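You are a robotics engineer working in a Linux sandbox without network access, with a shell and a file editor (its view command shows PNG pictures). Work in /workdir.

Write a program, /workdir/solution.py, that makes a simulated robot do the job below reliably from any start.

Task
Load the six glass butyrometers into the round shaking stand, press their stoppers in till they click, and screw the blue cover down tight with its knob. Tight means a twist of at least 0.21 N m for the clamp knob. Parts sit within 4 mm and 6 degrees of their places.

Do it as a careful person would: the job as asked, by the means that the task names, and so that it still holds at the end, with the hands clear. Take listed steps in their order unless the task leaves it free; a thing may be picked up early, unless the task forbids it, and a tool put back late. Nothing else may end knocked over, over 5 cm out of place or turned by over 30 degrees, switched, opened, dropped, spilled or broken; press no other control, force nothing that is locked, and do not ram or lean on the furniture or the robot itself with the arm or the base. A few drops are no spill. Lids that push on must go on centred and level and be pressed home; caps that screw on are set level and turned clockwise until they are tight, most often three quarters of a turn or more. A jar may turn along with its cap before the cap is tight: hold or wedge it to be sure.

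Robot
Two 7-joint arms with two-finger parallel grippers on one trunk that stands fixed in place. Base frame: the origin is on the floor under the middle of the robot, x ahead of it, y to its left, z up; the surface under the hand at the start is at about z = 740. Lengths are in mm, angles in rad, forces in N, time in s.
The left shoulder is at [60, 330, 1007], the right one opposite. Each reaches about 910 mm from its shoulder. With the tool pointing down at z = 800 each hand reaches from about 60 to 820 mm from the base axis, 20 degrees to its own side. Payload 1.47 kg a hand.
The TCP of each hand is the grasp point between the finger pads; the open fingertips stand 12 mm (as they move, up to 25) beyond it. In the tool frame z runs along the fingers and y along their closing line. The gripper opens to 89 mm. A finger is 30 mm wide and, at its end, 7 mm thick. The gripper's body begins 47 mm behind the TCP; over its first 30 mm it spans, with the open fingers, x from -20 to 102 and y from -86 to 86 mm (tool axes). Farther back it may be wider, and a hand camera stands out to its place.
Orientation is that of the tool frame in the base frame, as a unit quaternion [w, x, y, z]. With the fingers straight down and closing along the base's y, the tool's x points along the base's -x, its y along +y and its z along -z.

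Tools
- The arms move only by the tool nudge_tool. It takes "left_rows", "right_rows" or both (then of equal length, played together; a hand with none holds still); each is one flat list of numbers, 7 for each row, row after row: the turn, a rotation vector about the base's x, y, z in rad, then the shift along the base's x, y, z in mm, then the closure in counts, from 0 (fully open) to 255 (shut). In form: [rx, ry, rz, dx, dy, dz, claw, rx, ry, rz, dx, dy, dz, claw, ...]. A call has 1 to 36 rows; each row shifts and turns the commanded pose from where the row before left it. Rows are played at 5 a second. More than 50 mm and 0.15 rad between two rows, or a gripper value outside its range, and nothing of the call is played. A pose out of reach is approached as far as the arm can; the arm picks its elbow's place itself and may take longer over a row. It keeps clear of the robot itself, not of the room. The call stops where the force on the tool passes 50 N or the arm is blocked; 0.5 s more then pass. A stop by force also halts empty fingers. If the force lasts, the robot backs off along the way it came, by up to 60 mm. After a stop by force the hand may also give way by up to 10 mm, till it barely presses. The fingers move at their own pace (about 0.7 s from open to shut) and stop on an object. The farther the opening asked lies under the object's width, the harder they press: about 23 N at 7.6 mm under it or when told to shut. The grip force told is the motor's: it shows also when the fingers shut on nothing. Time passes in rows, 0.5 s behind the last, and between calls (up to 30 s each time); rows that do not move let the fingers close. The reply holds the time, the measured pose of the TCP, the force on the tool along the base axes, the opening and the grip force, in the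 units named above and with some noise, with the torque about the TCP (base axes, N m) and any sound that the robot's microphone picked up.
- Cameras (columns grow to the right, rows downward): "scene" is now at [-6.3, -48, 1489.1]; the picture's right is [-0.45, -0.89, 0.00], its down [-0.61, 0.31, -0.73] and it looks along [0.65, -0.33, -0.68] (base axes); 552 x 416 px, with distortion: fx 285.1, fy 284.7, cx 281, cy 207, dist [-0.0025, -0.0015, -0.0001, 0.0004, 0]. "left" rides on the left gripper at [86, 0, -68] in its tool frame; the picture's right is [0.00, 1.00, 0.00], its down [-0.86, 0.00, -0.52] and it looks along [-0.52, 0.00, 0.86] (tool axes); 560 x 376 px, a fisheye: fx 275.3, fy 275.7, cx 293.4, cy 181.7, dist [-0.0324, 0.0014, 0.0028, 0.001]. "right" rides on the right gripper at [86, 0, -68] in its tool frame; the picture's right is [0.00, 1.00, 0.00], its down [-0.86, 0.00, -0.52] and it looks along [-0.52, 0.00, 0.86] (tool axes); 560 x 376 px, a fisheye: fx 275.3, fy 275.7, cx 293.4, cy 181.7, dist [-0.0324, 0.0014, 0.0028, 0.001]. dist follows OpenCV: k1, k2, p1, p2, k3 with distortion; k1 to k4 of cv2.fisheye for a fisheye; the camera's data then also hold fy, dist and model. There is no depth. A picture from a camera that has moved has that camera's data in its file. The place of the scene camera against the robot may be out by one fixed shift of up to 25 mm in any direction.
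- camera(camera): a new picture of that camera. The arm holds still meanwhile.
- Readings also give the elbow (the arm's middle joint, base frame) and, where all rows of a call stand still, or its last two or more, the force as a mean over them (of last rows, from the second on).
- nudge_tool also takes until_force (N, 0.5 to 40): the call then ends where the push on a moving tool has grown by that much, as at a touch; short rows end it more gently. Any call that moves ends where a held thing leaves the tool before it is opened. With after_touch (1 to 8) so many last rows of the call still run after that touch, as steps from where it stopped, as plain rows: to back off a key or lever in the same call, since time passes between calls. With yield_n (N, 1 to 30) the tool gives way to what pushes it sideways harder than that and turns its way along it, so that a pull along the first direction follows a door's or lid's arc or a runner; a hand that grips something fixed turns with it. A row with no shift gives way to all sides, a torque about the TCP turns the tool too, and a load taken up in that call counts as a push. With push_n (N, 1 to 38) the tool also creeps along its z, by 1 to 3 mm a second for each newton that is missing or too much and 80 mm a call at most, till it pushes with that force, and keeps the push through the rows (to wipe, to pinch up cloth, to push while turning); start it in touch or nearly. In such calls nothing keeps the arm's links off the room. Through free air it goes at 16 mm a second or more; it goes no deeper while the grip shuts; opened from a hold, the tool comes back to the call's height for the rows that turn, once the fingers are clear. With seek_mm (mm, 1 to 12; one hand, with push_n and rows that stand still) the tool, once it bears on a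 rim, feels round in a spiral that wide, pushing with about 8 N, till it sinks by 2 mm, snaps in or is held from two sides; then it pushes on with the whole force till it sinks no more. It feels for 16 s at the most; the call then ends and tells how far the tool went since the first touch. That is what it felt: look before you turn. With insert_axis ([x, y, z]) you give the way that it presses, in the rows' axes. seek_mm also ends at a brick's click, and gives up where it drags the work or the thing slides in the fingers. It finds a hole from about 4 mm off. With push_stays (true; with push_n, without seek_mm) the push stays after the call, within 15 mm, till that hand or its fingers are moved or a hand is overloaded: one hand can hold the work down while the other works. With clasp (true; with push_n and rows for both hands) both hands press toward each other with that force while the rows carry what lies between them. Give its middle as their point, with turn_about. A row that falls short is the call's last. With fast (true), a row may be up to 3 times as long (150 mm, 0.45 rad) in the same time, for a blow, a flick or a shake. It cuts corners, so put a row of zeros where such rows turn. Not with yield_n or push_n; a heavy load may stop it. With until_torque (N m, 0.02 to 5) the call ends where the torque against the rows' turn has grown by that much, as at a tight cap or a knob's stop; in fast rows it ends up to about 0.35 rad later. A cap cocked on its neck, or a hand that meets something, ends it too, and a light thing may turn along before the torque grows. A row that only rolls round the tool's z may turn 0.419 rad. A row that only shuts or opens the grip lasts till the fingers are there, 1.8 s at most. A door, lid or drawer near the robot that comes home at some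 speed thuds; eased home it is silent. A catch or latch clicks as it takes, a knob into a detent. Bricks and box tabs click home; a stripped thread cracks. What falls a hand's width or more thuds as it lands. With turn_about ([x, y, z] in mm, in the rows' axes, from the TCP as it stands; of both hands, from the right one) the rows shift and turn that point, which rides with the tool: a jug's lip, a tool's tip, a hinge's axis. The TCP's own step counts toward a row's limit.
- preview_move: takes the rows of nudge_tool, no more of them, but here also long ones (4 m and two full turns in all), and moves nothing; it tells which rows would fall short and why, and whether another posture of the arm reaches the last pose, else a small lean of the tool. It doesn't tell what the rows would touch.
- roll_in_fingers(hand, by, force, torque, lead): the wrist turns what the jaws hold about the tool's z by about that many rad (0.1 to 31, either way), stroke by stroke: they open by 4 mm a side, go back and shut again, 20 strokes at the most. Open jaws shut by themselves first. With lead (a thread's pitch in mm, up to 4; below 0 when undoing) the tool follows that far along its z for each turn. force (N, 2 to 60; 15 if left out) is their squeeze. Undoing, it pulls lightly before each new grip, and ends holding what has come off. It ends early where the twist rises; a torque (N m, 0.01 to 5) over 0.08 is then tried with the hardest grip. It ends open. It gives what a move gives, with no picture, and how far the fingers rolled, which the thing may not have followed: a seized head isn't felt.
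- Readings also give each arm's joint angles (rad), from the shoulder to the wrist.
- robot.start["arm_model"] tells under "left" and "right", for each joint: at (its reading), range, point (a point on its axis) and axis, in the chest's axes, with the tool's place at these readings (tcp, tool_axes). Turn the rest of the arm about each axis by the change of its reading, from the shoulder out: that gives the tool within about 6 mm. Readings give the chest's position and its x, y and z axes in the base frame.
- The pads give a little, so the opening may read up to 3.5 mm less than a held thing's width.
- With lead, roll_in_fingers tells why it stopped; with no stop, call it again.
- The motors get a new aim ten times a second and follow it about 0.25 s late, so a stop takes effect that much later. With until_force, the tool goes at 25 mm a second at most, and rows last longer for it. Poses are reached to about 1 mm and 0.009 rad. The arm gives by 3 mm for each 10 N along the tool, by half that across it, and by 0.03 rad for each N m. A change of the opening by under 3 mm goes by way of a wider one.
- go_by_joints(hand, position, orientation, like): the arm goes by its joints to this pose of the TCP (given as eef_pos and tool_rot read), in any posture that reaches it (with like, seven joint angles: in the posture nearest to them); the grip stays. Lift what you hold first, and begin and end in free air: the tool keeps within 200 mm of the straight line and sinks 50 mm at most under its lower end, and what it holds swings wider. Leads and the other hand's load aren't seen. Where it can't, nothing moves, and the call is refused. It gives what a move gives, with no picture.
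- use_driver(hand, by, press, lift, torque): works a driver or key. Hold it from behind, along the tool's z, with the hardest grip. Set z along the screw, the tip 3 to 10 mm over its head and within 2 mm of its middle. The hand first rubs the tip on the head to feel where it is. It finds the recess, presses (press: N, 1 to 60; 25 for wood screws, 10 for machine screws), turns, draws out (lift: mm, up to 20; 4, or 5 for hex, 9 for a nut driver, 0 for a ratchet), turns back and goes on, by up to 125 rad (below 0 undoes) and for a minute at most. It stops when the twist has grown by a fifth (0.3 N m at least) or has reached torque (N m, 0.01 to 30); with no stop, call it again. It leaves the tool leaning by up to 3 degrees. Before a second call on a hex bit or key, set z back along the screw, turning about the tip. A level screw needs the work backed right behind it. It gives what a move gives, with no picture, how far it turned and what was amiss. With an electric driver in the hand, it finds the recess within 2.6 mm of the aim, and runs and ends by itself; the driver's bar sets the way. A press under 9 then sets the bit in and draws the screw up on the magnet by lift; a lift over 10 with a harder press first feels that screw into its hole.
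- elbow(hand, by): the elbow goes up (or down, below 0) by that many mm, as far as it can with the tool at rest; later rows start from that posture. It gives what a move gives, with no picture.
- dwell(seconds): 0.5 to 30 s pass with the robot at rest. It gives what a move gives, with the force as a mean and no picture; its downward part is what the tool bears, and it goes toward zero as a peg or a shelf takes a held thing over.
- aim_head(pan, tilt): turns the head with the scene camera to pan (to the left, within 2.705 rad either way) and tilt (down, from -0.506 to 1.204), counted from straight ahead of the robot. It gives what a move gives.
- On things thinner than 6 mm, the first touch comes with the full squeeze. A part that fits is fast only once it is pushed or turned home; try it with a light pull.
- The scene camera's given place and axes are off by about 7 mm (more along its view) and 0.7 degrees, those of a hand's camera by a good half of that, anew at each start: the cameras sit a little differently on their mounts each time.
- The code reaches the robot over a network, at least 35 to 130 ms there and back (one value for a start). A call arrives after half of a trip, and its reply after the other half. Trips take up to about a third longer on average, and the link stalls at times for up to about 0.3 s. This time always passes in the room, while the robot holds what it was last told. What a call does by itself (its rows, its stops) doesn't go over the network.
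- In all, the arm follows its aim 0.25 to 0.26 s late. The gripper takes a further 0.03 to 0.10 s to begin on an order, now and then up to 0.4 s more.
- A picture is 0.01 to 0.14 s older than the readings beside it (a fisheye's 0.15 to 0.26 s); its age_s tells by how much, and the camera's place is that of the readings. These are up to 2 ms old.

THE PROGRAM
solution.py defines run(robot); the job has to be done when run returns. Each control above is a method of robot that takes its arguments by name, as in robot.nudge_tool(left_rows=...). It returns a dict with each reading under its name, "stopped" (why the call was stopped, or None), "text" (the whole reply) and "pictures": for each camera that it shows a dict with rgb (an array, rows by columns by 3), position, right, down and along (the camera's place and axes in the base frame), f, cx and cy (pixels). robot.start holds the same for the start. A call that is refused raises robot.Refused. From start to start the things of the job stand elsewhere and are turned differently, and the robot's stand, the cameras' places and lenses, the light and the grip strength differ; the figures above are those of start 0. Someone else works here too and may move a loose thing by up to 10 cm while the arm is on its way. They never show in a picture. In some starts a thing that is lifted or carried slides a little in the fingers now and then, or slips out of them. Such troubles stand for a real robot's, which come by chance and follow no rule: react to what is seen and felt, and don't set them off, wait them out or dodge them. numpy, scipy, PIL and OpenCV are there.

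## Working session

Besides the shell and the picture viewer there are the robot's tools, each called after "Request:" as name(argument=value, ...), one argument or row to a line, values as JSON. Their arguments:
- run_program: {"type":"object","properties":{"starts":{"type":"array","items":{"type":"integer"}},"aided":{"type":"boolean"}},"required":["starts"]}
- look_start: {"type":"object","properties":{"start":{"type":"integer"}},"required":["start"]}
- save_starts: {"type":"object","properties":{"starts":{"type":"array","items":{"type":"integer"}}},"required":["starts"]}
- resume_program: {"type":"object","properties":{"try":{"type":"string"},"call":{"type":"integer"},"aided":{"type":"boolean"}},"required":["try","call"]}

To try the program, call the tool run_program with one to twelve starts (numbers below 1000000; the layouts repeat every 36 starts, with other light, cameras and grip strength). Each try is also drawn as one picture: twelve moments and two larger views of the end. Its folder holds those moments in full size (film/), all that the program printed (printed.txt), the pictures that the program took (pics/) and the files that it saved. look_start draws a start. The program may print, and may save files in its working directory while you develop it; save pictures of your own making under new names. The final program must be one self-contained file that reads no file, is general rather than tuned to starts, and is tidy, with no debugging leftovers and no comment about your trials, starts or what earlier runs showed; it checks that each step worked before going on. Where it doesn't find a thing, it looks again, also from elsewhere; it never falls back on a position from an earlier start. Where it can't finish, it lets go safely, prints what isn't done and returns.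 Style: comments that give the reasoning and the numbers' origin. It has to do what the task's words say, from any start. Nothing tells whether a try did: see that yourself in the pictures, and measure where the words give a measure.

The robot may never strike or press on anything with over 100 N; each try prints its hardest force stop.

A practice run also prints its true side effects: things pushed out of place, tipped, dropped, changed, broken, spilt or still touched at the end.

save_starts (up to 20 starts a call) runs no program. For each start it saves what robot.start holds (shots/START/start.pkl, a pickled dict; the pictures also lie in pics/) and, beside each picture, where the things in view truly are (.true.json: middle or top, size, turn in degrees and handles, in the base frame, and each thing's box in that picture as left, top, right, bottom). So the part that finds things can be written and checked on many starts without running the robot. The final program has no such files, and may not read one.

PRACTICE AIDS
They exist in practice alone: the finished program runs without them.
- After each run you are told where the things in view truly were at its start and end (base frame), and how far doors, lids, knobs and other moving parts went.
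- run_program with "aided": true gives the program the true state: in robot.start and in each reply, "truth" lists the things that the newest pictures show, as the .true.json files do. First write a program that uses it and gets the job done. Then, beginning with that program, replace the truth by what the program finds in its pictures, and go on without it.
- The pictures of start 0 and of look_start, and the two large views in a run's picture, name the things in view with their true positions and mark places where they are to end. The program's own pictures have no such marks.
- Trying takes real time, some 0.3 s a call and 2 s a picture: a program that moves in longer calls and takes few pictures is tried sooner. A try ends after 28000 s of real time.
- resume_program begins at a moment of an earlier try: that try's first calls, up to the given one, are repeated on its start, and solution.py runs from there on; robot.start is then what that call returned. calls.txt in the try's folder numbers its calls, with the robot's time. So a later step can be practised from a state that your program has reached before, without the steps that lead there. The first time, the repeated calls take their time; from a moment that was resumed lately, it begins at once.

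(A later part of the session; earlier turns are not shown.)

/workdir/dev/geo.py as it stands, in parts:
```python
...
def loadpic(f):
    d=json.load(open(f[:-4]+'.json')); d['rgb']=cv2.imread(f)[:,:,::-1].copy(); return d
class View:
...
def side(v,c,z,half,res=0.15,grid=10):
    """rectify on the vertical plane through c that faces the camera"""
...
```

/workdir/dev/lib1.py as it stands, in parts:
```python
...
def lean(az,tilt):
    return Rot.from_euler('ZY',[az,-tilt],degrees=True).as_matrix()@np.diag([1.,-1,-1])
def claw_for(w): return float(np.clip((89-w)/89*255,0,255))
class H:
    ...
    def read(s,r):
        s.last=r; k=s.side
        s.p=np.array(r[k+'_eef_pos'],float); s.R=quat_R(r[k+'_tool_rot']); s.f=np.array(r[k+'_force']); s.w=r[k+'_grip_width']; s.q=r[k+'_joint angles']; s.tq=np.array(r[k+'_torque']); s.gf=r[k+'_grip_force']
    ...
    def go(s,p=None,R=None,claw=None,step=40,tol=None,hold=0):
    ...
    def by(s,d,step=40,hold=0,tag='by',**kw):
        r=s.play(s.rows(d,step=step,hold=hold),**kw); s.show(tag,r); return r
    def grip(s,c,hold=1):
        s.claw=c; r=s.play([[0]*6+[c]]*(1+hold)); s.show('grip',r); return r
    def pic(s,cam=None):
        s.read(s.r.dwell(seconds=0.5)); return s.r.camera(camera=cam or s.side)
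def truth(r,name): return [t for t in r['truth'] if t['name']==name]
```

View /workdir/v/a.png

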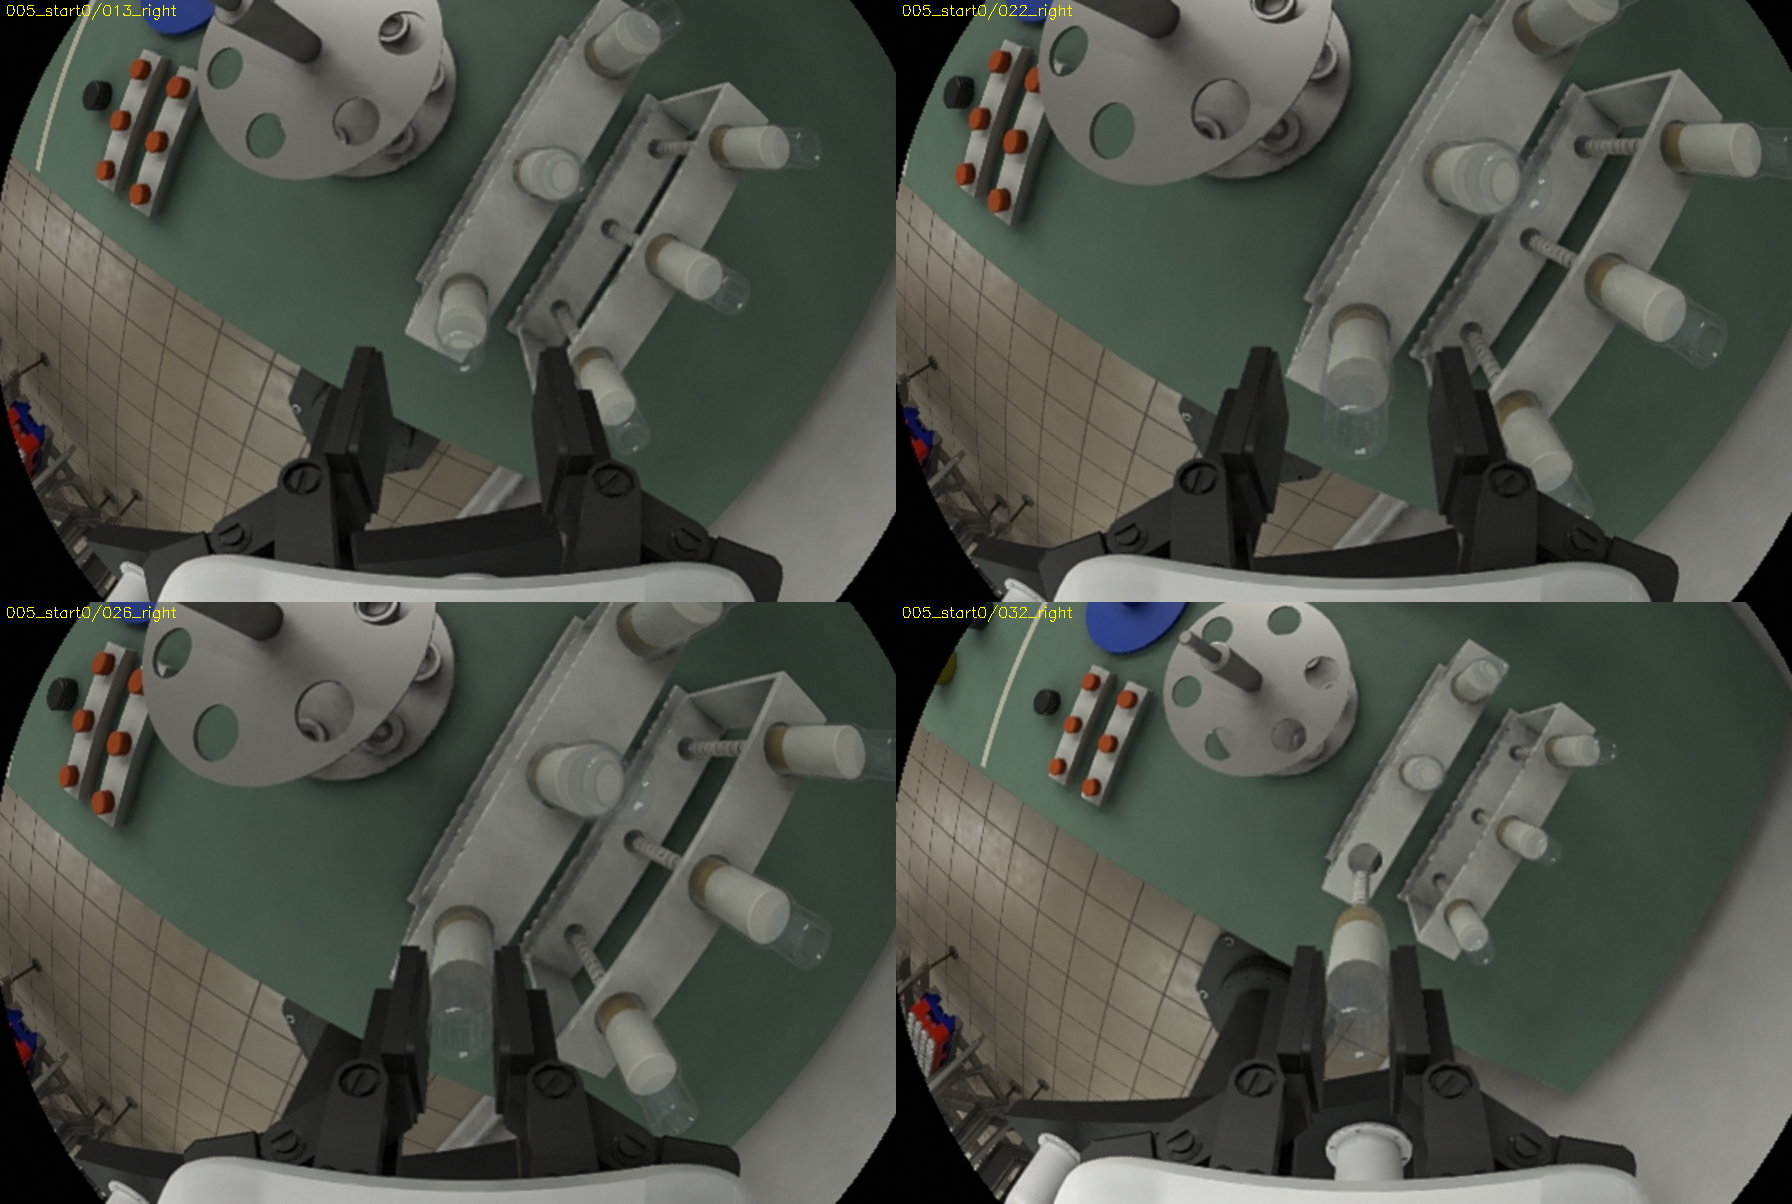

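View /workdir/v/b.png

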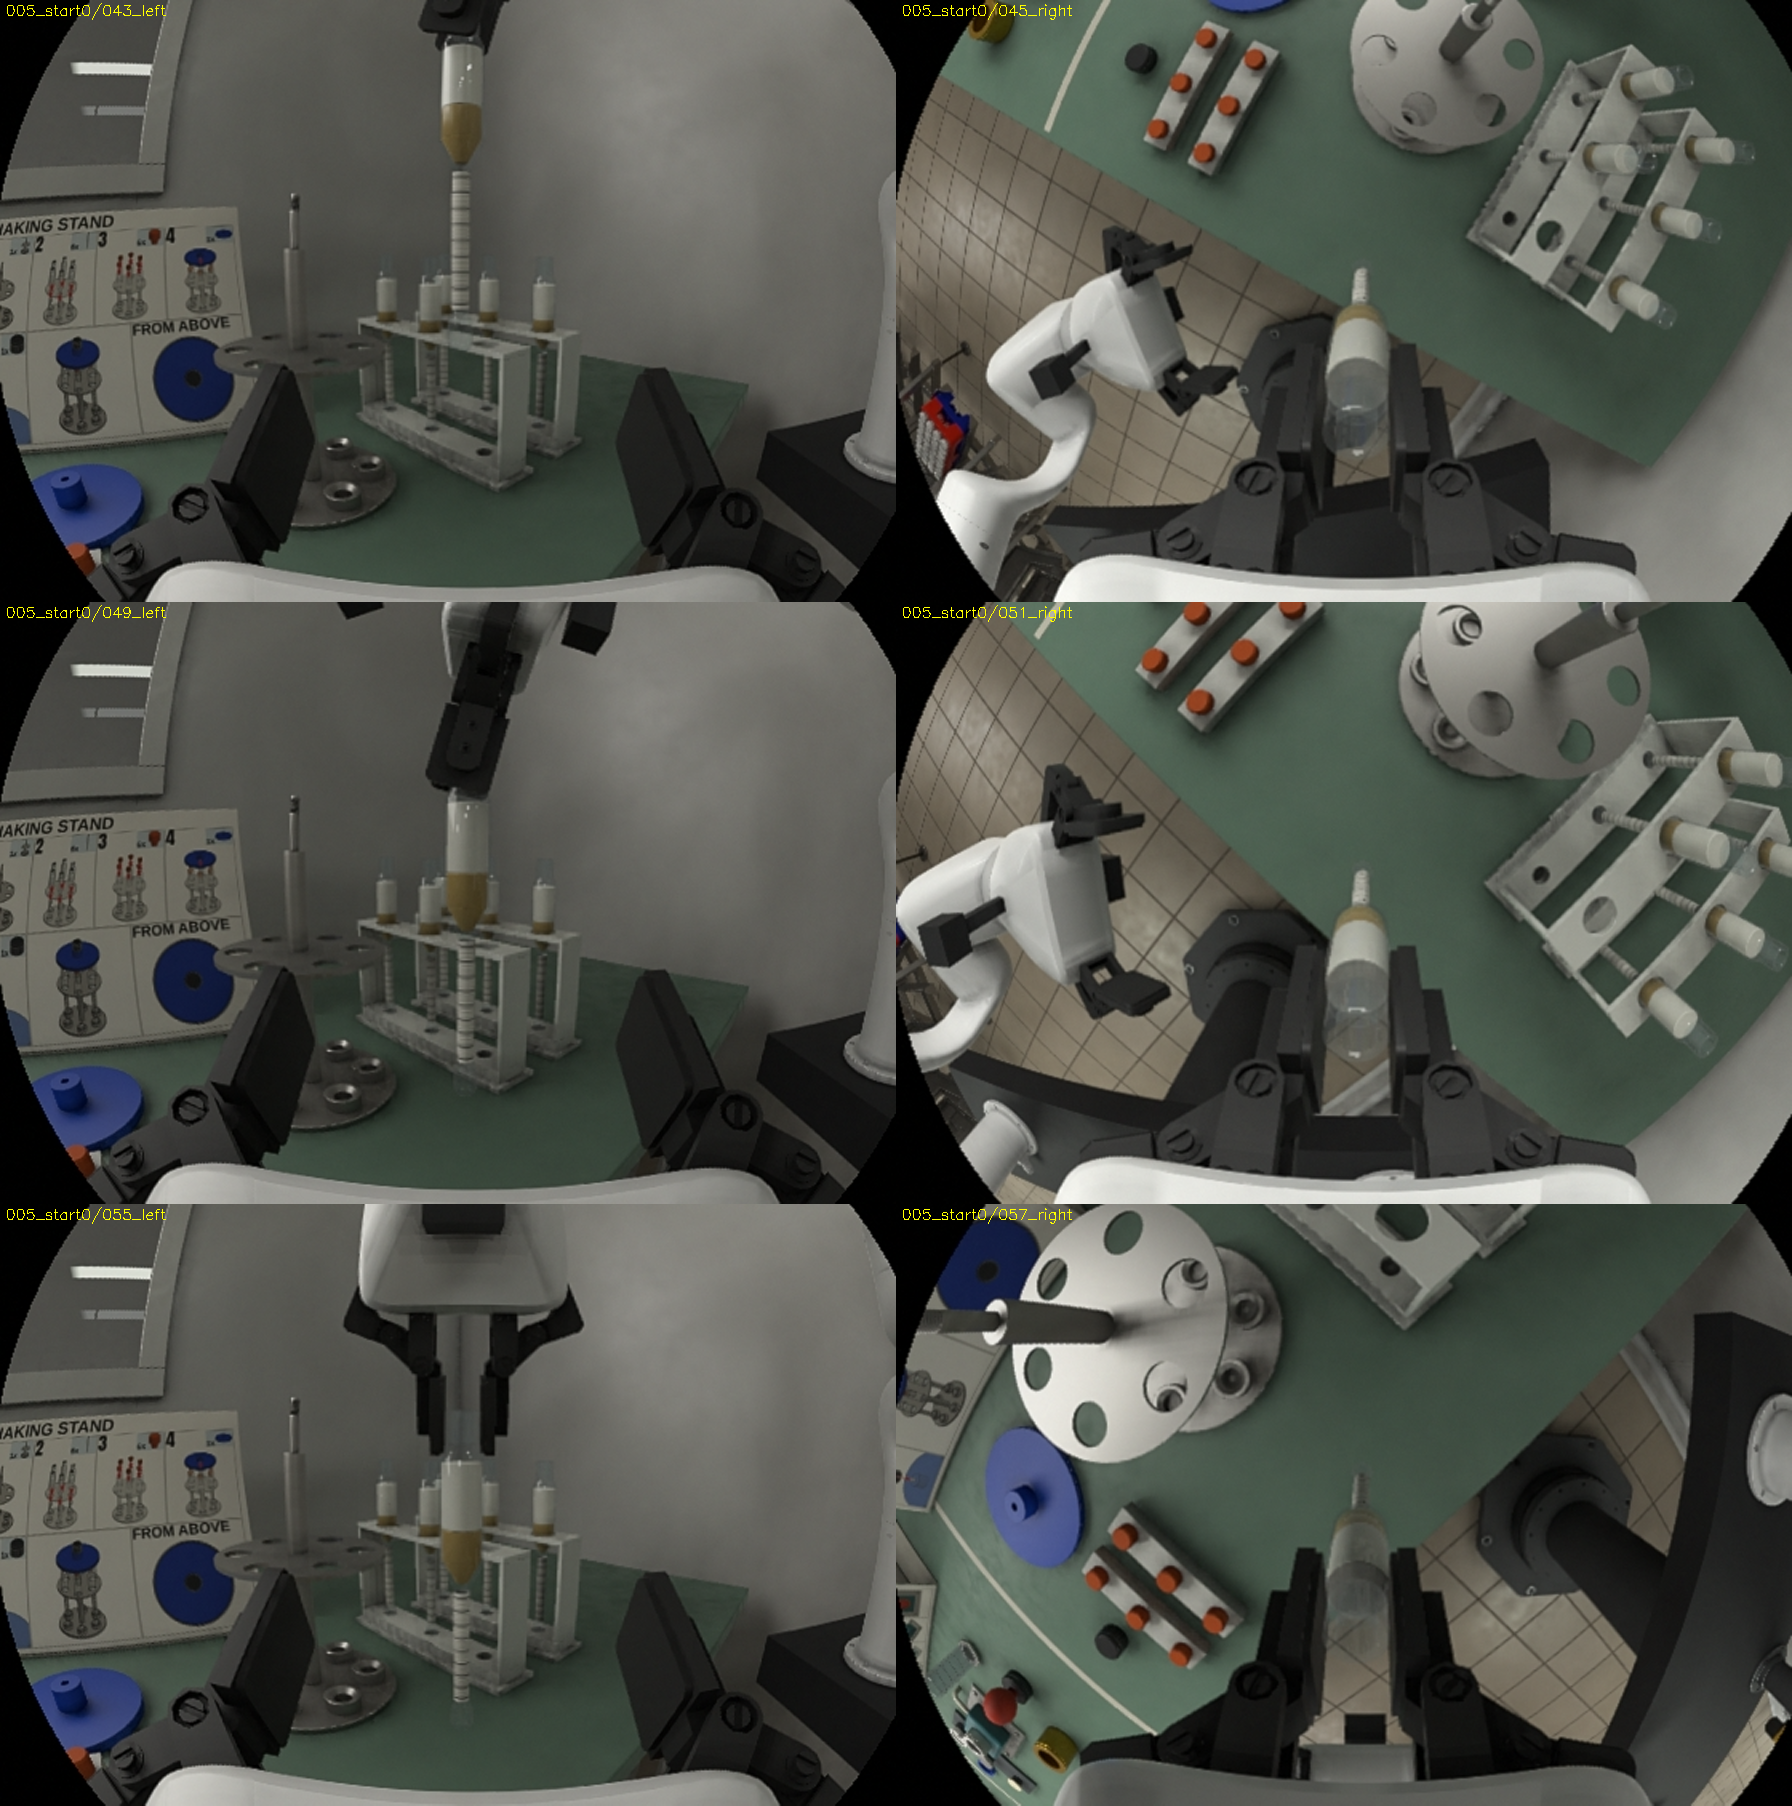

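```bash
cd /workdir; cat > dev/m4.py <<'E'
import sys; sys.path.insert(0,'dev')
from geo import *
P='runs/005_start0/pics/'
v=View(loadpic(P+'049_left.png')); w=View(loadpic(P+'055_left.png'))
a=side(v,(518,-298),955,160,0.33); b=side(w,(521,-302),925,160,0.33)
cv2.imwrite('v/a.png',np.hstack([a,b]))
print(v.p,w.p)
E
python dev/m4.py
```

```text
[517.1 -73.9 950.8] [517.1 -73.9 950.7]
```

View /workdir/v/a.png

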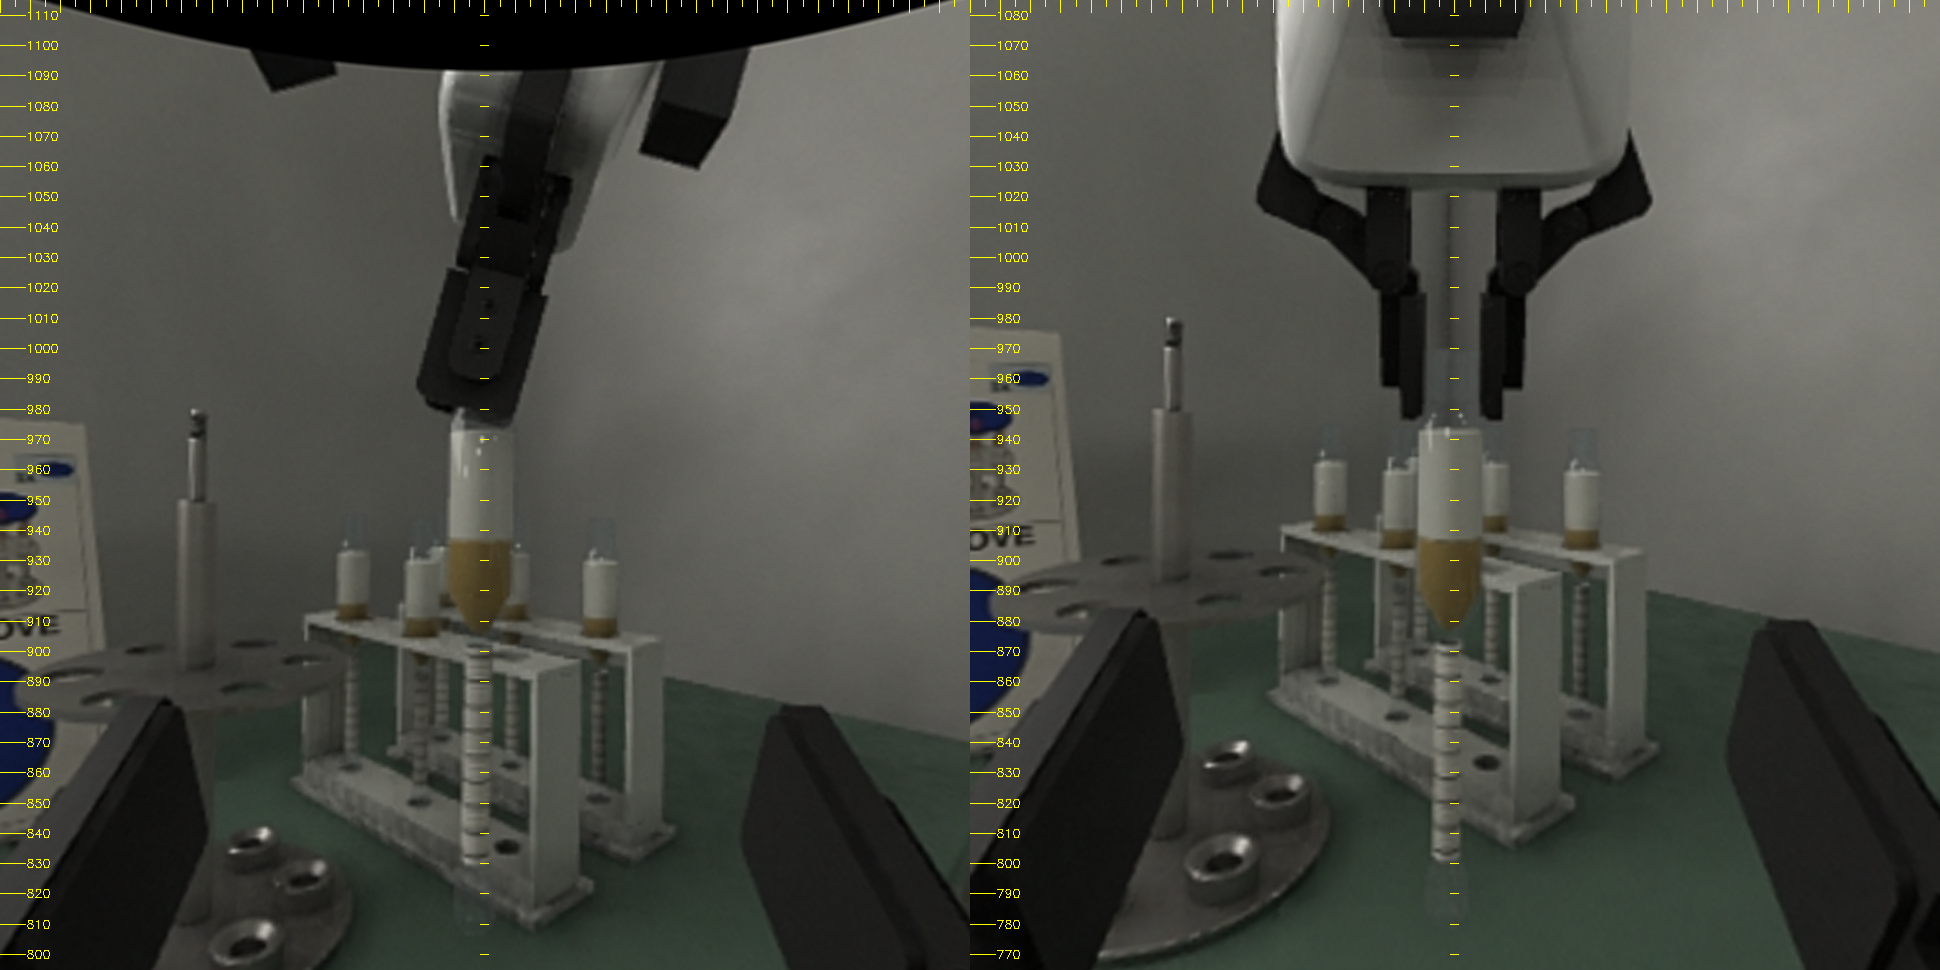

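```bash
cd /workdir; cat > dev/plan.py <<'E'
SHOULDER=np.array([60,-330,1007.])
def hand_boxes(w):
    h=w/2
    return np.array([[-15,h,-18,15,h+7,24],[-9,h+7,-20,9,h+14,14],[-13,h+3,-55,13,h+19,-13],[-9,h+19,-45,9,h+36,-22],[-9,h+36,-70,9,h+54,-33],
      [-20,-1,-62,20,58,-48],[-25,-1,-75,25,58,-62],[-38,-1,-150,38,58,-75],[-58,-1,-115,-20,25,-72],[20,-1,-110,104,25,-47]],float)
def wrist(p,R):
    z=R[:,2]; F=p-246.8*z; u=SHOULDER-F; u=u-z*(u@z); return F,F+76*u/np.linalg.norm(u)
def spare_reach(p,R): return 648.8-np.linalg.norm(wrist(p,R)[1]-SHOULDER)
def hand_gap(p,R,w,balls):
    q=(balls[:,:3]-p)@R; q[:,1]=np.abs(q[:,1]); B=hand_boxes(w)
    d=np.maximum(np.maximum(B[:,:3]-q[:,None],q[:,None]-B[:,3:]),0)
    return (np.linalg.norm(d,axis=2).min(1)-balls[:,3]).min()
def arm_gap(p,R,balls):
    F,W=wrist(p,R); E=SHOULDER-W; E/=np.linalg.norm(E)
    S=np.array([[*(F+60*R[:,2]),48],[*F,62],[*W,75],[*(W+70*E),75],[*(W+140*E),70]])
    return (np.linalg.norm(balls[:,None,:3]-S[:,:3],axis=2)-S[:,3]-balls[:,3:]).min()
def rod(xy,r,z0,z1):
    z=np.append(np.arange(z0,z1-r*.6,max(r,4)),z1-r*.6); return np.c_[np.tile(xy,(len(z),1)),z,np.full(len(z),r)]
def ring(xy,R,z,r):
    a=np.linspace(0,2*np.pi,24,endpoint=False); return np.c_[xy[0]+R*np.cos(a),xy[1]+R*np.sin(a),np.full(24,z),np.full(24,r)]
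def holes_of(c,yaw): return [np.array(c[:2])+52*np.array([np.cos(yaw+i*np.pi/3),np.sin(yaw+i*np.pi/3)]) for i in range(6)]
def stand_balls(c): return np.vstack([rod(c,8,866,945),rod(c,4,945,990),ring(c,68,863,5)])
def tcp_for(xy,ztip,R,tilt):
    """pads straddle the upright axis through xy, their lowest corner at ztip"""
    t=np.radians(tilt); x=-min(8,tilt*.25)
    low=24*np.cos(t)+15*np.sin(t)
    a=R@[x,0,16]
    return np.array([xy[0]-a[0],xy[1]-a[1],ztip+low])
def choose(xy,ztip,w,balls,rise,tilts,azs=range(-120,61,10),want=12):
    best=None
    for t in tilts:
        for az in azs:
            R=lean(az,t); p=tcp_for(xy,ztip,R,t)
            rm=min(spare_reach(p,R),spare_reach(p+[0,0,rise],R))
            if rm<-30: continue
            g=hand_gap(p,R,w,balls); a=arm_gap(p,R,balls)
            s=min(min(rm,25)*want/25,min(g,want),min(a,30)*want/30)+.1*(min(rm,40)*want/25+min(g,want*1.5)+min(a,50)*want/30)-.03*t-.01*abs(az+20)
            if best is None or s>best[0]: best=(s,az,t,rm,g,a)
    return best
E
cat > dev/p1.py <<'E'
import sys,json; sys.path.insert(0,'dev')
exec(open('dev/lib1.py').read()); exec(open('dev/plan.py').read())
for s in range(36):
    T=json.load(open(f'shots/{s}/pics/000_scene.true.json'))['things']
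    g=lambda n:[t for t in T if t['name']==n]
    st=g('shaking stand')[0]; c=np.array(st['centre'][:2]); Hs=holes_of(c,np.radians(st['yaw']))
    out=[]
    for i,h in enumerate(Hs):
        B=np.vstack([stand_balls(c)]+[rod(o,11,866,950) for j,o in enumerate(Hs) if j!=i])
        b=choose(h,916,32,B,135,range(0,26,5)); out.append('%4d/%2d r%2.0f g%2.0f'%b[1:5])
    B=np.vstack([stand_balls(c)]+[rod(o,11,866,950) for o in Hs])
    b=choose(g('stand cover')[0]['centre'],751,45,B,50,range(10,61,5),range(-60,61,5)); out.append('C %4d/%2d r%2.0f g%2.0f a%2.0f'%b[1:])
    b=choose(g('clamp knob')[0]['centre'],743,45,B,50,range(0,61,5),range(-60,61,5)); out.append('K %4d/%2d r%2.0f a%2.0f'%(b[1:4]+b[5:]))
    b=choose((719,-246),761,32,B,50,range(0,31,5),range(-60,61,5)); out.append('S %4d/%2d r%2.0f a%2.0f'%(b[1:4]+b[5:]))
    print(s,' | '.join(out))
E
time python dev/p1.py
```

```text
0  -10/20 r165 g11 |   50/20 r81 g11 |  -10/10 r44 g10 |  -10/10 r41 g10 |  -80/15 r45 g10 |  -20/15 r136 g10 | C  -35/40 r39 g80 a53 | K  -20/20 r41 a144 | S  -20/ 5 r75 a52
1   30/20 r113 g11 |  -30/10 r44 g10 |  -30/10 r25 g10 |   30/10 r47 g10 |  -30/25 r153 g11 |  -30/20 r155 g11 | C  -40/40 r47 g53 a48 | K   -5/30 r42 a125 | S  -20/ 0 r56 a48
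2  -10/20 r158 g11 |   50/20 r72 g11 |  -10/10 r37 g10 |  -10/10 r34 g10 |  -80/15 r40 g10 |  -20/15 r130 g10 | C  -35/60 r28 g97 a45 | K  -20/20 r40 a170 | S  -20/ 0 r56 a55
3   30/15 r90 g10 |  -40/10 r35 g10 |   10/15 r38 g 8 |   20/10 r36 g10 |  -40/20 r111 g11 |   20/20 r142 g11 | C  -35/45 r44 g68 a58 | K    0/30 r42 a132 | S  -20/ 0 r56 a53
4   30/25 r138 g11 |  -30/10 r48 g10 |  -30/10 r28 g10 |   30/10 r50 g10 |  -30/25 r152 g11 |  -30/25 r176 g11 | C  -40/60 r21 g83 a40 | K  -20/20 r40 a152 | S  -55/25 r100 a73
5    0/15 r115 g11 |   60/20 r36 g11 |  -20/15 r38 g 7 |  -10/10 r18 g10 |  -70/20 r47 g11 |  -10/20 r140 g11 | C  -40/30 r42 g43 a53 | K    5/55 r25 a56 | S  -20/ 0 r56 a63
6   10/20 r142 g11 |  -50/10 r48 g10 |   10/10 r26 g10 |   10/10 r36 g10 |  -60/15 r68 g10 |  -50/20 r129 g11 | C  -45/55 r47 g51 a50 | K  -20/20 r40 a147 | S  -50/15 r89 a65
7   40/25 r103 g11 |  -20/10 r39 g10 |  -20/10 r31 g10 |  -80/20 r41 g11 |  -20/20 r149 g11 |  -20/25 r181 g11 | C  -35/60 r23 g90 a29 | K  -15/15 r42 a169 | S  -20/ 0 r56 a62
8   20/20 r105 g11 |  -40/10 r27 g10 |  -30/15 r27 g 7 |   20/10 r24 g 9 |  -50/15 r77 g11 |  -40/20 r131 g11 | C  -20/40 r41 g109 a81 | K  -10/10 r40 a215 | S  -20/ 0 r56 a81
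9   10/15 r98 g11 |   60/25 r25 g10 |  -10/15 r27 g 7 |   10/15 r33 g 7 |  -60/20 r61 g11 |    0/20 r134 g11 | C  -20/40 r39 g92 a67 | K  -15/ 5 r38 a189 | S  -20/ 0 r56 a68
10   10/15 r139 g11 |  -50/ 5 r51 g 9 |   10/10 r44 g 9 |    0/10 r53 g 9 |  -60/15 r82 g11 |    0/15 r150 g11 | C  -40/55 r42 g74 a38 | K  -15/30 r39 a144 | S  -45/15 r94 a53
11   30/15 r124 g11 |  -30/10 r72 g10 |  -30/10 r51 g 9 | -100/15 r24 g11 |  -40/15 r128 g11 |  -30/15 r159 g11 | C  -60/40 r40 g48 a53 | K   -5/25 r40 a85 | S  -40/10 r85 a50
12    0/25 r145 g11 |   60/25 r28 g11 |  -10/15 r25 g 8 |   10/15 r28 g 8 |  -60/25 r64 g11 |    0/25 r152 g11 | C  -30/35 r38 g53 a50 | K  -20/ 5 r41 a186 | S  -20/ 0 r56 a60
13    0/25 r145 g11 |   60/25 r26 g11 |  -10/15 r25 g 8 |   10/15 r29 g 8 |  -60/25 r67 g11 |    0/25 r153 g11 | C  -20/35 r39 g76 a56 | K  -20/15 r47 a208 | S  -20/ 0 r56 a67
14   10/20 r99 g11 |   20/25 r65 g10 |  -20/20 r29 g 4 |   10/15 r17 g 7 |  -60/20 r47 g11 |  -50/20 r95 g11 | C  -20/40 r50 g56 a51 | K    0/25 r41 a178 | S  -20/ 0 r56 a79
15   30/20 r128 g11 |  -30/10 r55 g10 |  -30/10 r35 g10 |   30/10 r57 g10 |  -30/25 r158 g11 |  -30/20 r163 g11 | C  -40/60 r40 g78 a47 | K    0/60 r14 a22 | S  -60/20 r85 a66
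16   30/15 r121 g11 |  -30/ 5 r49 g 9 |  -40/10 r45 g 9 |   20/ 5 r51 g 9 |  -40/15 r126 g11 |  -30/15 r157 g11 | C  -40/60 r26 g105 a42 | K    0/35 r41 a115 | S  -20/ 0 r56 a43
17   10/25 r172 g11 |  -50/10 r58 g10 |   10/10 r37 g10 |   10/10 r51 g10 |  -50/20 r109 g11 |   10/20 r167 g11 | C  -55/35 r38 g40 a50 | K  -20/20 r44 a169 | S  -30/10 r90 a51
18   10/25 r176 g11 |  -50/10 r62 g10 |   10/10 r41 g10 |   10/10 r53 g10 |  -50/25 r125 g11 |  -50/25 r161 g11 | C  -45/50 r39 g63 a42 | K  -20/15 r46 a129 | S  -40/10 r85 a50
19    0/20 r141 g11 |   60/20 r41 g11 |    0/10 r20 g10 |    0/10 r24 g10 |  -70/15 r43 g10 |  -60/20 r106 g11 | C  -30/55 r36 g82 a40 | K   -5/15 r40 a142 | S  -30/ 5 r73 a55
20   20/15 r69 g11 |   30/20 r34 g 9 |  -10/20 r27 g 4 |   20/15 r14 g 7 |  -50/15 r42 g11 |  -40/15 r82 g11 | C  -20/40 r41 g59 a53 | K  -10/20 r40 a161 | S  -20/ 5 r75 a54
21   20/15 r125 g10 |  -50/10 r58 g10 |   10/10 r38 g10 |   10/10 r52 g10 |  -50/20 r109 g11 |   10/20 r168 g11 | C  -40/50 r42 g70 a45 | K  -15/25 r42 a91 | S  -40/10 r85 a49
22   20/25 r108 g11 |  -50/15 r21 g 8 |  -10/15 r12 g 5 |  -50/25 r43 g 7 |  -40/25 r100 g11 |  -40/25 r130 g11 | C  -30/30 r48 g36 a50 | K    5/40 r39 a121 | S  -20/ 0 r56 a65
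23   10/20 r152 g11 |  -50/10 r58 g10 |   10/10 r36 g10 |   10/10 r46 g10 |  -50/25 r114 g11 |  -50/20 r137 g11 | C  -45/55 r35 g66 a54 | K  -10/20 r41 a108 | S  -60/20 r85 a68
24   20/15 r117 g11 |  -40/10 r53 g 9 |   10/10 r30 g 9 |   10/10 r45 g 9 |  -50/15 r87 g11 |  -40/15 r128 g11 | C  -35/55 r38 g81 a47 | K    5/45 r39 a80 | S  -50/20 r99 a68
25   30/15 r56 g11 |   40/25 r31 g 8 |    0/20 r28 g 4 |  -50/25 r39 g10 |  -40/20 r79 g11 |  -30/15 r92 g11 | C  -25/35 r51 g42 a51 | K   -5/45 r41 a158 | S  -20/ 0 r56 a66
26   10/25 r163 g11 |  -50/10 r53 g10 |   10/10 r32 g10 |   10/10 r47 g10 |  -50/20 r110 g11 |   10/20 r162 g11 | C  -50/40 r43 g48 a49 | K   -5/35 r41 a69 | S  -20/ 0 r56 a63
27  -10/20 r147 g11 |   50/20 r61 g11 |  -10/10 r25 g10 |  -10/10 r23 g10 |  -70/25 r58 g11 |  -10/25 r166 g11 | C  -35/40 r46 g57 a48 | K  -10/20 r40 a189 | S  -20/ 0 r56 a58
28   50/20 r95 g11 |  -10/10 r57 g10 |  -10/10 r52 g10 |  -70/25 r82 g11 |  -10/25 r194 g11 |  -10/20 r176 g11 | C  -40/50 r39 g85 a56 | K    5/30 r40 a110 | S  -40/10 r85 a49
29    0/25 r189 g11 |   60/25 r79 g11 |    0/10 r47 g10 |    0/10 r51 g10 |  -60/20 r89 g11 |    0/20 r172 g11 | C  -45/55 r43 g62 a42 | K   -5/25 r42 a70 | S  -60/20 r85 a65
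30    0/20 r158 g11 |   60/20 r58 g11 |    0/10 r37 g10 |    0/10 r40 g 9 |  -70/15 r58 g11 |  -10/15 r138 g11 | C  -35/60 r32 g96 a48 | K  -20/25 r42 a123 | S  -20/10 r94 a51
31    0/15 r143 g11 |   60/15 r59 g11 |  -10/10 r45 g 9 |  -10/10 r45 g10 |  -70/20 r71 g11 |  -10/20 r165 g11 | C  -50/35 r41 g49 a53 | K  -20/15 r48 a182 | S  -20/ 5 r75 a48
32  -10/25 r173 g11 |   50/25 r78 g11 |  -10/10 r29 g10 |  -10/10 r26 g10 |  -70/25 r58 g11 |  -10/25 r169 g11 | C  -40/50 r38 g65 a59 | K  -20/20 r47 a133 | S  -30/ 5 r73 a54
33   50/20 r92 g11 |  -10/10 r52 g10 |  -10/10 r46 g 9 |  -80/15 r48 g11 |  -20/15 r141 g11 |  -10/20 r172 g11 | C  -45/50 r41 g60 a38 | K   -5/30 r40 a115 | S  -40/10 r85 a52
34   30/15 r91 g11 |  -30/10 r39 g 9 |  -30/10 r19 g 9 |   20/10 r41 g 9 |  -40/15 r98 g11 |  -30/15 r128 g11 | C  -40/40 r41 g56 a53 | K   -5/30 r40 a135 | S  -20/ 0 r56 a53
35    0/20 r153 g11 |   60/20 r51 g11 |    0/10 r34 g10 |    0/10 r39 g10 |  -60/25 r96 g11 |  -60/20 r123 g11 | C  -25/45 r41 g99 a55 | K  -15/20 r40 a188 | S  -20/ 0 r56 a53
real	0m5.968s
user	0m6.044s
sys	0m0.052s
```

```bash
cd /workdir; cat > dev/proto.py <<'E'
def seg_gap(a,b,obs):
    d=b-a; t=np.clip((obs[:,:2]-a)@d/max(d@d,1e-9),0,1); return (np.linalg.norm(a+t[:,None]*d-obs[:,:2],axis=1)-obs[:,2]).min()
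def via(a,b,obs,ok):
    best=None; m=(a+b)/2
    for dx in range(-140,141,10):
        for dy in range(-140,141,10):
            v=m+[dx,dy]
            s=min(seg_gap(a,v,obs),seg_gap(v,b,obs),28)-.02*(np.linalg.norm(v-a)+np.linalg.norm(b-v))
            if (best is None or s>best[0]) and ok(v): best=(s,v)
    return best[1]
def near(r,name,p):
    t=min(truth(r,name),key=lambda t:np.linalg.norm(np.array(t['centre'][:2])-p[:2])); return t['centre'],t['tilt']
def tubes_(robot,h,c,Hs):
    T=[np.array(t['centre'][:2]) for t in truth(robot.start,'butyrometer')]
    d=c-np.mean(T,0); d/=np.linalg.norm(d)
    Hs=sorted(Hs,key=lambda o:-o@d); T.sort(key=lambda t:np.linalg.norm(t-c))
    for i,o in enumerate(Hs):
        B=np.vstack([stand_balls(c)]+[rod(e,11,866,936) for e in Hs[:i]])
        _,az,t,rm,g,a=choose(o,916,32,B,140,range(0,21,5),range(-80,61,10)); R=lean(az,t); print('TUBE',i,T[i],o,az,t,rm,g)
        p=tcp_for(T[i],916,R,t); q=tcp_for(o,916,R,t); off=p[:2]-T[i]
        h.go([p[0],p[1],1050],R,claw=claw_for(36)); h.go(p+[0,0,30],R,tol=.7); h.go(p,R,tol=.7); h.grip(255)
        h.by([0,0,20],10); h.go(p+[0,0,140],R,step=25)
        obs=np.array([[*c,8]]+[[*e,12] for e in Hs[:i]+T[i+1:]])
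        v=via(T[i],o,obs,lambda v:spare_reach(np.r_[v+off,p[2]+140],R)>8)
        h.go(np.r_[v+off,p[2]+140],R,step=25); h.go(q+[0,0,140],R,step=25,tol=1.); r=h.pic(); print(near(r,'butyrometer',o))
        h.by([0,0,-100],5,until_force=5); h.go(q+[0,0,38],R,tol=.6)
        h.by([0,0,-30],3,until_force=5)
        h.by([0,0,-14],1,until_force=4)
        h.grip(claw_for(32)); h.go(h.p+[0,0,60],R); r=h.pic(); print(near(r,'butyrometer',o),near(r,'shaking stand',o))
        h.go([h.p[0]-20,h.p[1],1050],R)
def run(robot):
    h=H(robot)
    h.go([400,-450,1100],lean(-90,0)); h.go([480,-400,1100],lean(-20,30))
    st=truth(robot.start,'shaking stand')[0]; c=np.array(st['centre'][:2]); Hs=holes_of(c,np.radians(st['yaw']))
    tubes_(robot,h,c,Hs)
E
cat dev/lib1.py dev/plan.py dev/proto.py > solution.py
```

```text
(no output)
```

Request:
run_program(
  starts=[0],
  aided=true,
)

```text
start 0: the program ran to its end; ended at 237 s after 210 calls; force stops 0; side effects: none; picture: runs/006_start0/film.png
truly, at the start (base frame, mm): shaking stand middle [655.0, -402.0, 865.0], turned -162.0 degrees; butyrometer middle [502.0, -446.0, 841.0], turned -135.0 degrees; butyrometer middle [442.0, -506.0, 841.0], turned -135.0 degrees; butyrometer middle [555.0, -499.0, 841.0], turned -135.0 degrees; butyrometer middle [495.0, -559.0, 841.0], turned -135.0 degrees; butyrometer middle [608.0, -552.0, 841.0], turned -135.0 degrees; butyrometer middle [548.0, -612.0, 841.0], turned -135.0 degrees; stand cover middle [850.0, -271.0, 755.0], turned -125.0 degrees; rubber stopper middle [646.0, -172.0, 759.0], turned -135.0 degrees; rubber stopper middle [688.0, -130.0, 759.0], turned -135.0 degrees; rubber stopper middle [682.0, -209.0, 759.0], turned -135.0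 degrees; rubber stopper middle [725.0, -166.0, 759.0], turned -135.0 degrees; rubber stopper middle [719.0, -246.0, 759.0], turned -135.0 degrees; rubber stopper middle [762.0, -203.0, 759.0], turned -135.0 degrees; clamp knob middle [778.0, -122.0, 751.0], turned -125.0 degrees
truly, at the end (base frame, mm): shaking stand middle [655.0, -402.0, 865.0], turned -162.0 degrees; butyrometer middle [693.0, -437.0, 841.0], turned -135.0 degrees; butyrometer middle [606.0, -417.0, 841.0], turned -135.0 degrees; butyrometer middle [705.0, -386.0, 841.0], turned -135.0 degrees; butyrometer middle [617.0, -366.0, 841.0], turned -135.0 degrees; butyrometer middle [667.0, -351.0, 841.0], turned -134.0 degrees; butyrometer middle [643.0, -453.0, 841.0], turned -136.0 degrees; stand cover middle [850.0, -271.0, 755.0], turned -125.0 degrees; rubber stopper middle [646.0, -172.0, 759.0], turned -135.0 degrees; rubber stopper middle [688.0, -130.0, 759.0], turned -135.0 degrees; rubber stopper middle [682.0, -209.0, 759.0], turned -135.0 degrees; rubber stopper middle [725.0, -166.0, 759.0], turned -135.0 degrees; rubber stopper middle [719.0, -246.0, 759.0], turned -135.0 degrees; rubber stopper middle [762.0, -203.0, 759.0], turned -135.0 degrees; clamp knob middle [778.0, -122.0, 751.0], turned -125.0 degrees; leaflet middle [974.0, -458.0, 873.0], turned -141.0 degrees
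.11 -0.66] t 196.1 
([643.0, -453.0, 841.0], 0) ([655.0, -402.0, 865.0], 0)
go [ 625.9 -455.5 1050. ] 0 err [-0.6  1.2 -0.8] [ 0.003  -0.0079  0.002 ] F [-0.1 -0.3  0. ] w 32.1 q [-0.18  0.22 -0.09  1.58  0.13  1.2  -0.65] t 198.1 
TUBE 5 [ 442. -506.] [ 605.54506115 -418.06888371] -40 10 111.55666467720619 12.256518449061844
go [ 441.8 -505.8 1050. ] 0 err [-1.4  1.9  0.6] [-0.0011 -0.002  -0.0006] F [0.2 0.3 0.2] w 36.1 q [-0.28 -0.34 -0.11  2.19 -0.1   1.13  0.35] t 200.4 
go [ 441.8 -505.8  972.2] 2 err [ 0.2 -0.4 -0.3] [-0.0029 -0.0013 -0.0007] F [0.1 0.3 0.1] w 36.1 q [-0.28 -0.29 -0.12  2.37 -0.11  0.89  0.36] t 202.8 
go [ 441.8 -505.8  942.2] 5 err [-0.3 -1.2 -0. ] [-0.0002  0.0062 -0.001 ] F [-0.5 -0.3 -1. ] w 36.1 q [-0.28 -0.25 -0.13  2.42 -0.11  0.81  0.36] t 207.2 
grip t 208.5 p [ 441.5 -507.1  942.3] F [ 0.6  1.  -0.3] T [ 0.02 -0.01  0.  ] w 18.1 22.7 
by t 209.5 p [ 442.2 -506.5  961.2] F [-0.1 -0.5 -0.8] T [-0.01  0.01 -0.04] w 18.1 22.8 
go [ 441.8 -505.8 1082.2] 0 err [ 0.1 -0.2 -0.9] [ 0.0028 -0.0011  0.0079] F [ 0.7 -1.  -1. ] w 18.1 q [-0.27 -0.34 -0.12  2.1  -0.09  1.22  0.33] t 211.0 
go [ 523.5 -461.8 1082.2] 0 err [0.3 0.  1.3] [ 0.0034 -0.0015 -0.0003] F [-0.3  0.  -0.4] w 18.1 q [-0.22 -0.12 -0.03  1.88 -0.08  1.22  0.48] t 212.4 
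go [ 605.3 -417.9 1082.2] 5 err [ 0.3 -0.1  0.1] [ 0.004   0.0004 -0.0004] F [-0.1  1.1 -1.5] w 18.1 q [-0.16  0.13  0.04  1.59 -0.1   1.27  0.6 ] t 217.5 
([606.0, -416.0, 981.0], 1)
by t 223.2 p [ 605.8 -418.2  981.4] F [ 0.   0.5 -0.8] T [-0.01  0.01  0.02] w 18.1 23.7 
go [ 605.3 -417.9  980.2] 5 err [-0.1  0.9  1.1] [ 0.0013 -0.0071 -0.0001] F [-0.7 -1.  -1. ] w 18.1 q [-0.15  0.15  0.03  1.86 -0.12  0.98  0.63] t 227.6 
by t 230.1 p [ 605.9 -418.1  950.9] F [-1.   0.2 -0.1] T [0.06 0.1  0.01] w 18.1 22.4 
by t 233.3 p [ 606.1 -417.9  942.4] F [-0.1 -0.5  0.1] T [-0.06  0.02  0.03] w 18.1 22.6 stopped in row 13 (right hand): the force on the tool changed by as much as was asked; the commanded pose now lies on the row's line, as far along as the tool got
grip t 234.4 p [ 606.1 -417.9  942.4] F [ 0.9 -0.5 -1. ] T [0.01 0.02 0.  ] w 32.0 0.1 
go [ 606.1 -417.9 1002.4] 0 err [1.4 3.3 1.5] [ 0.0022  0.0011 -0.0005] F [-0.1 -0.2 -0.7] w 32.0 q [-0.14  0.15  0.03  1.79 -0.11  1.06  0.63] t 235.3 
([606.0, -417.0, 841.0], 0) ([655.0, -402.0, 865.0], 0)
go [ 587.5 -415.  1050. ] 0 err [ 0.9 -1.9 -1.5] [0.0035 0.001  0.0085] F [-1.   0.1 -0.2] w 32.0 q [-0.15  0.07  0.02  1.76 -0.1   1.16  0.6 ] t 237.3
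```

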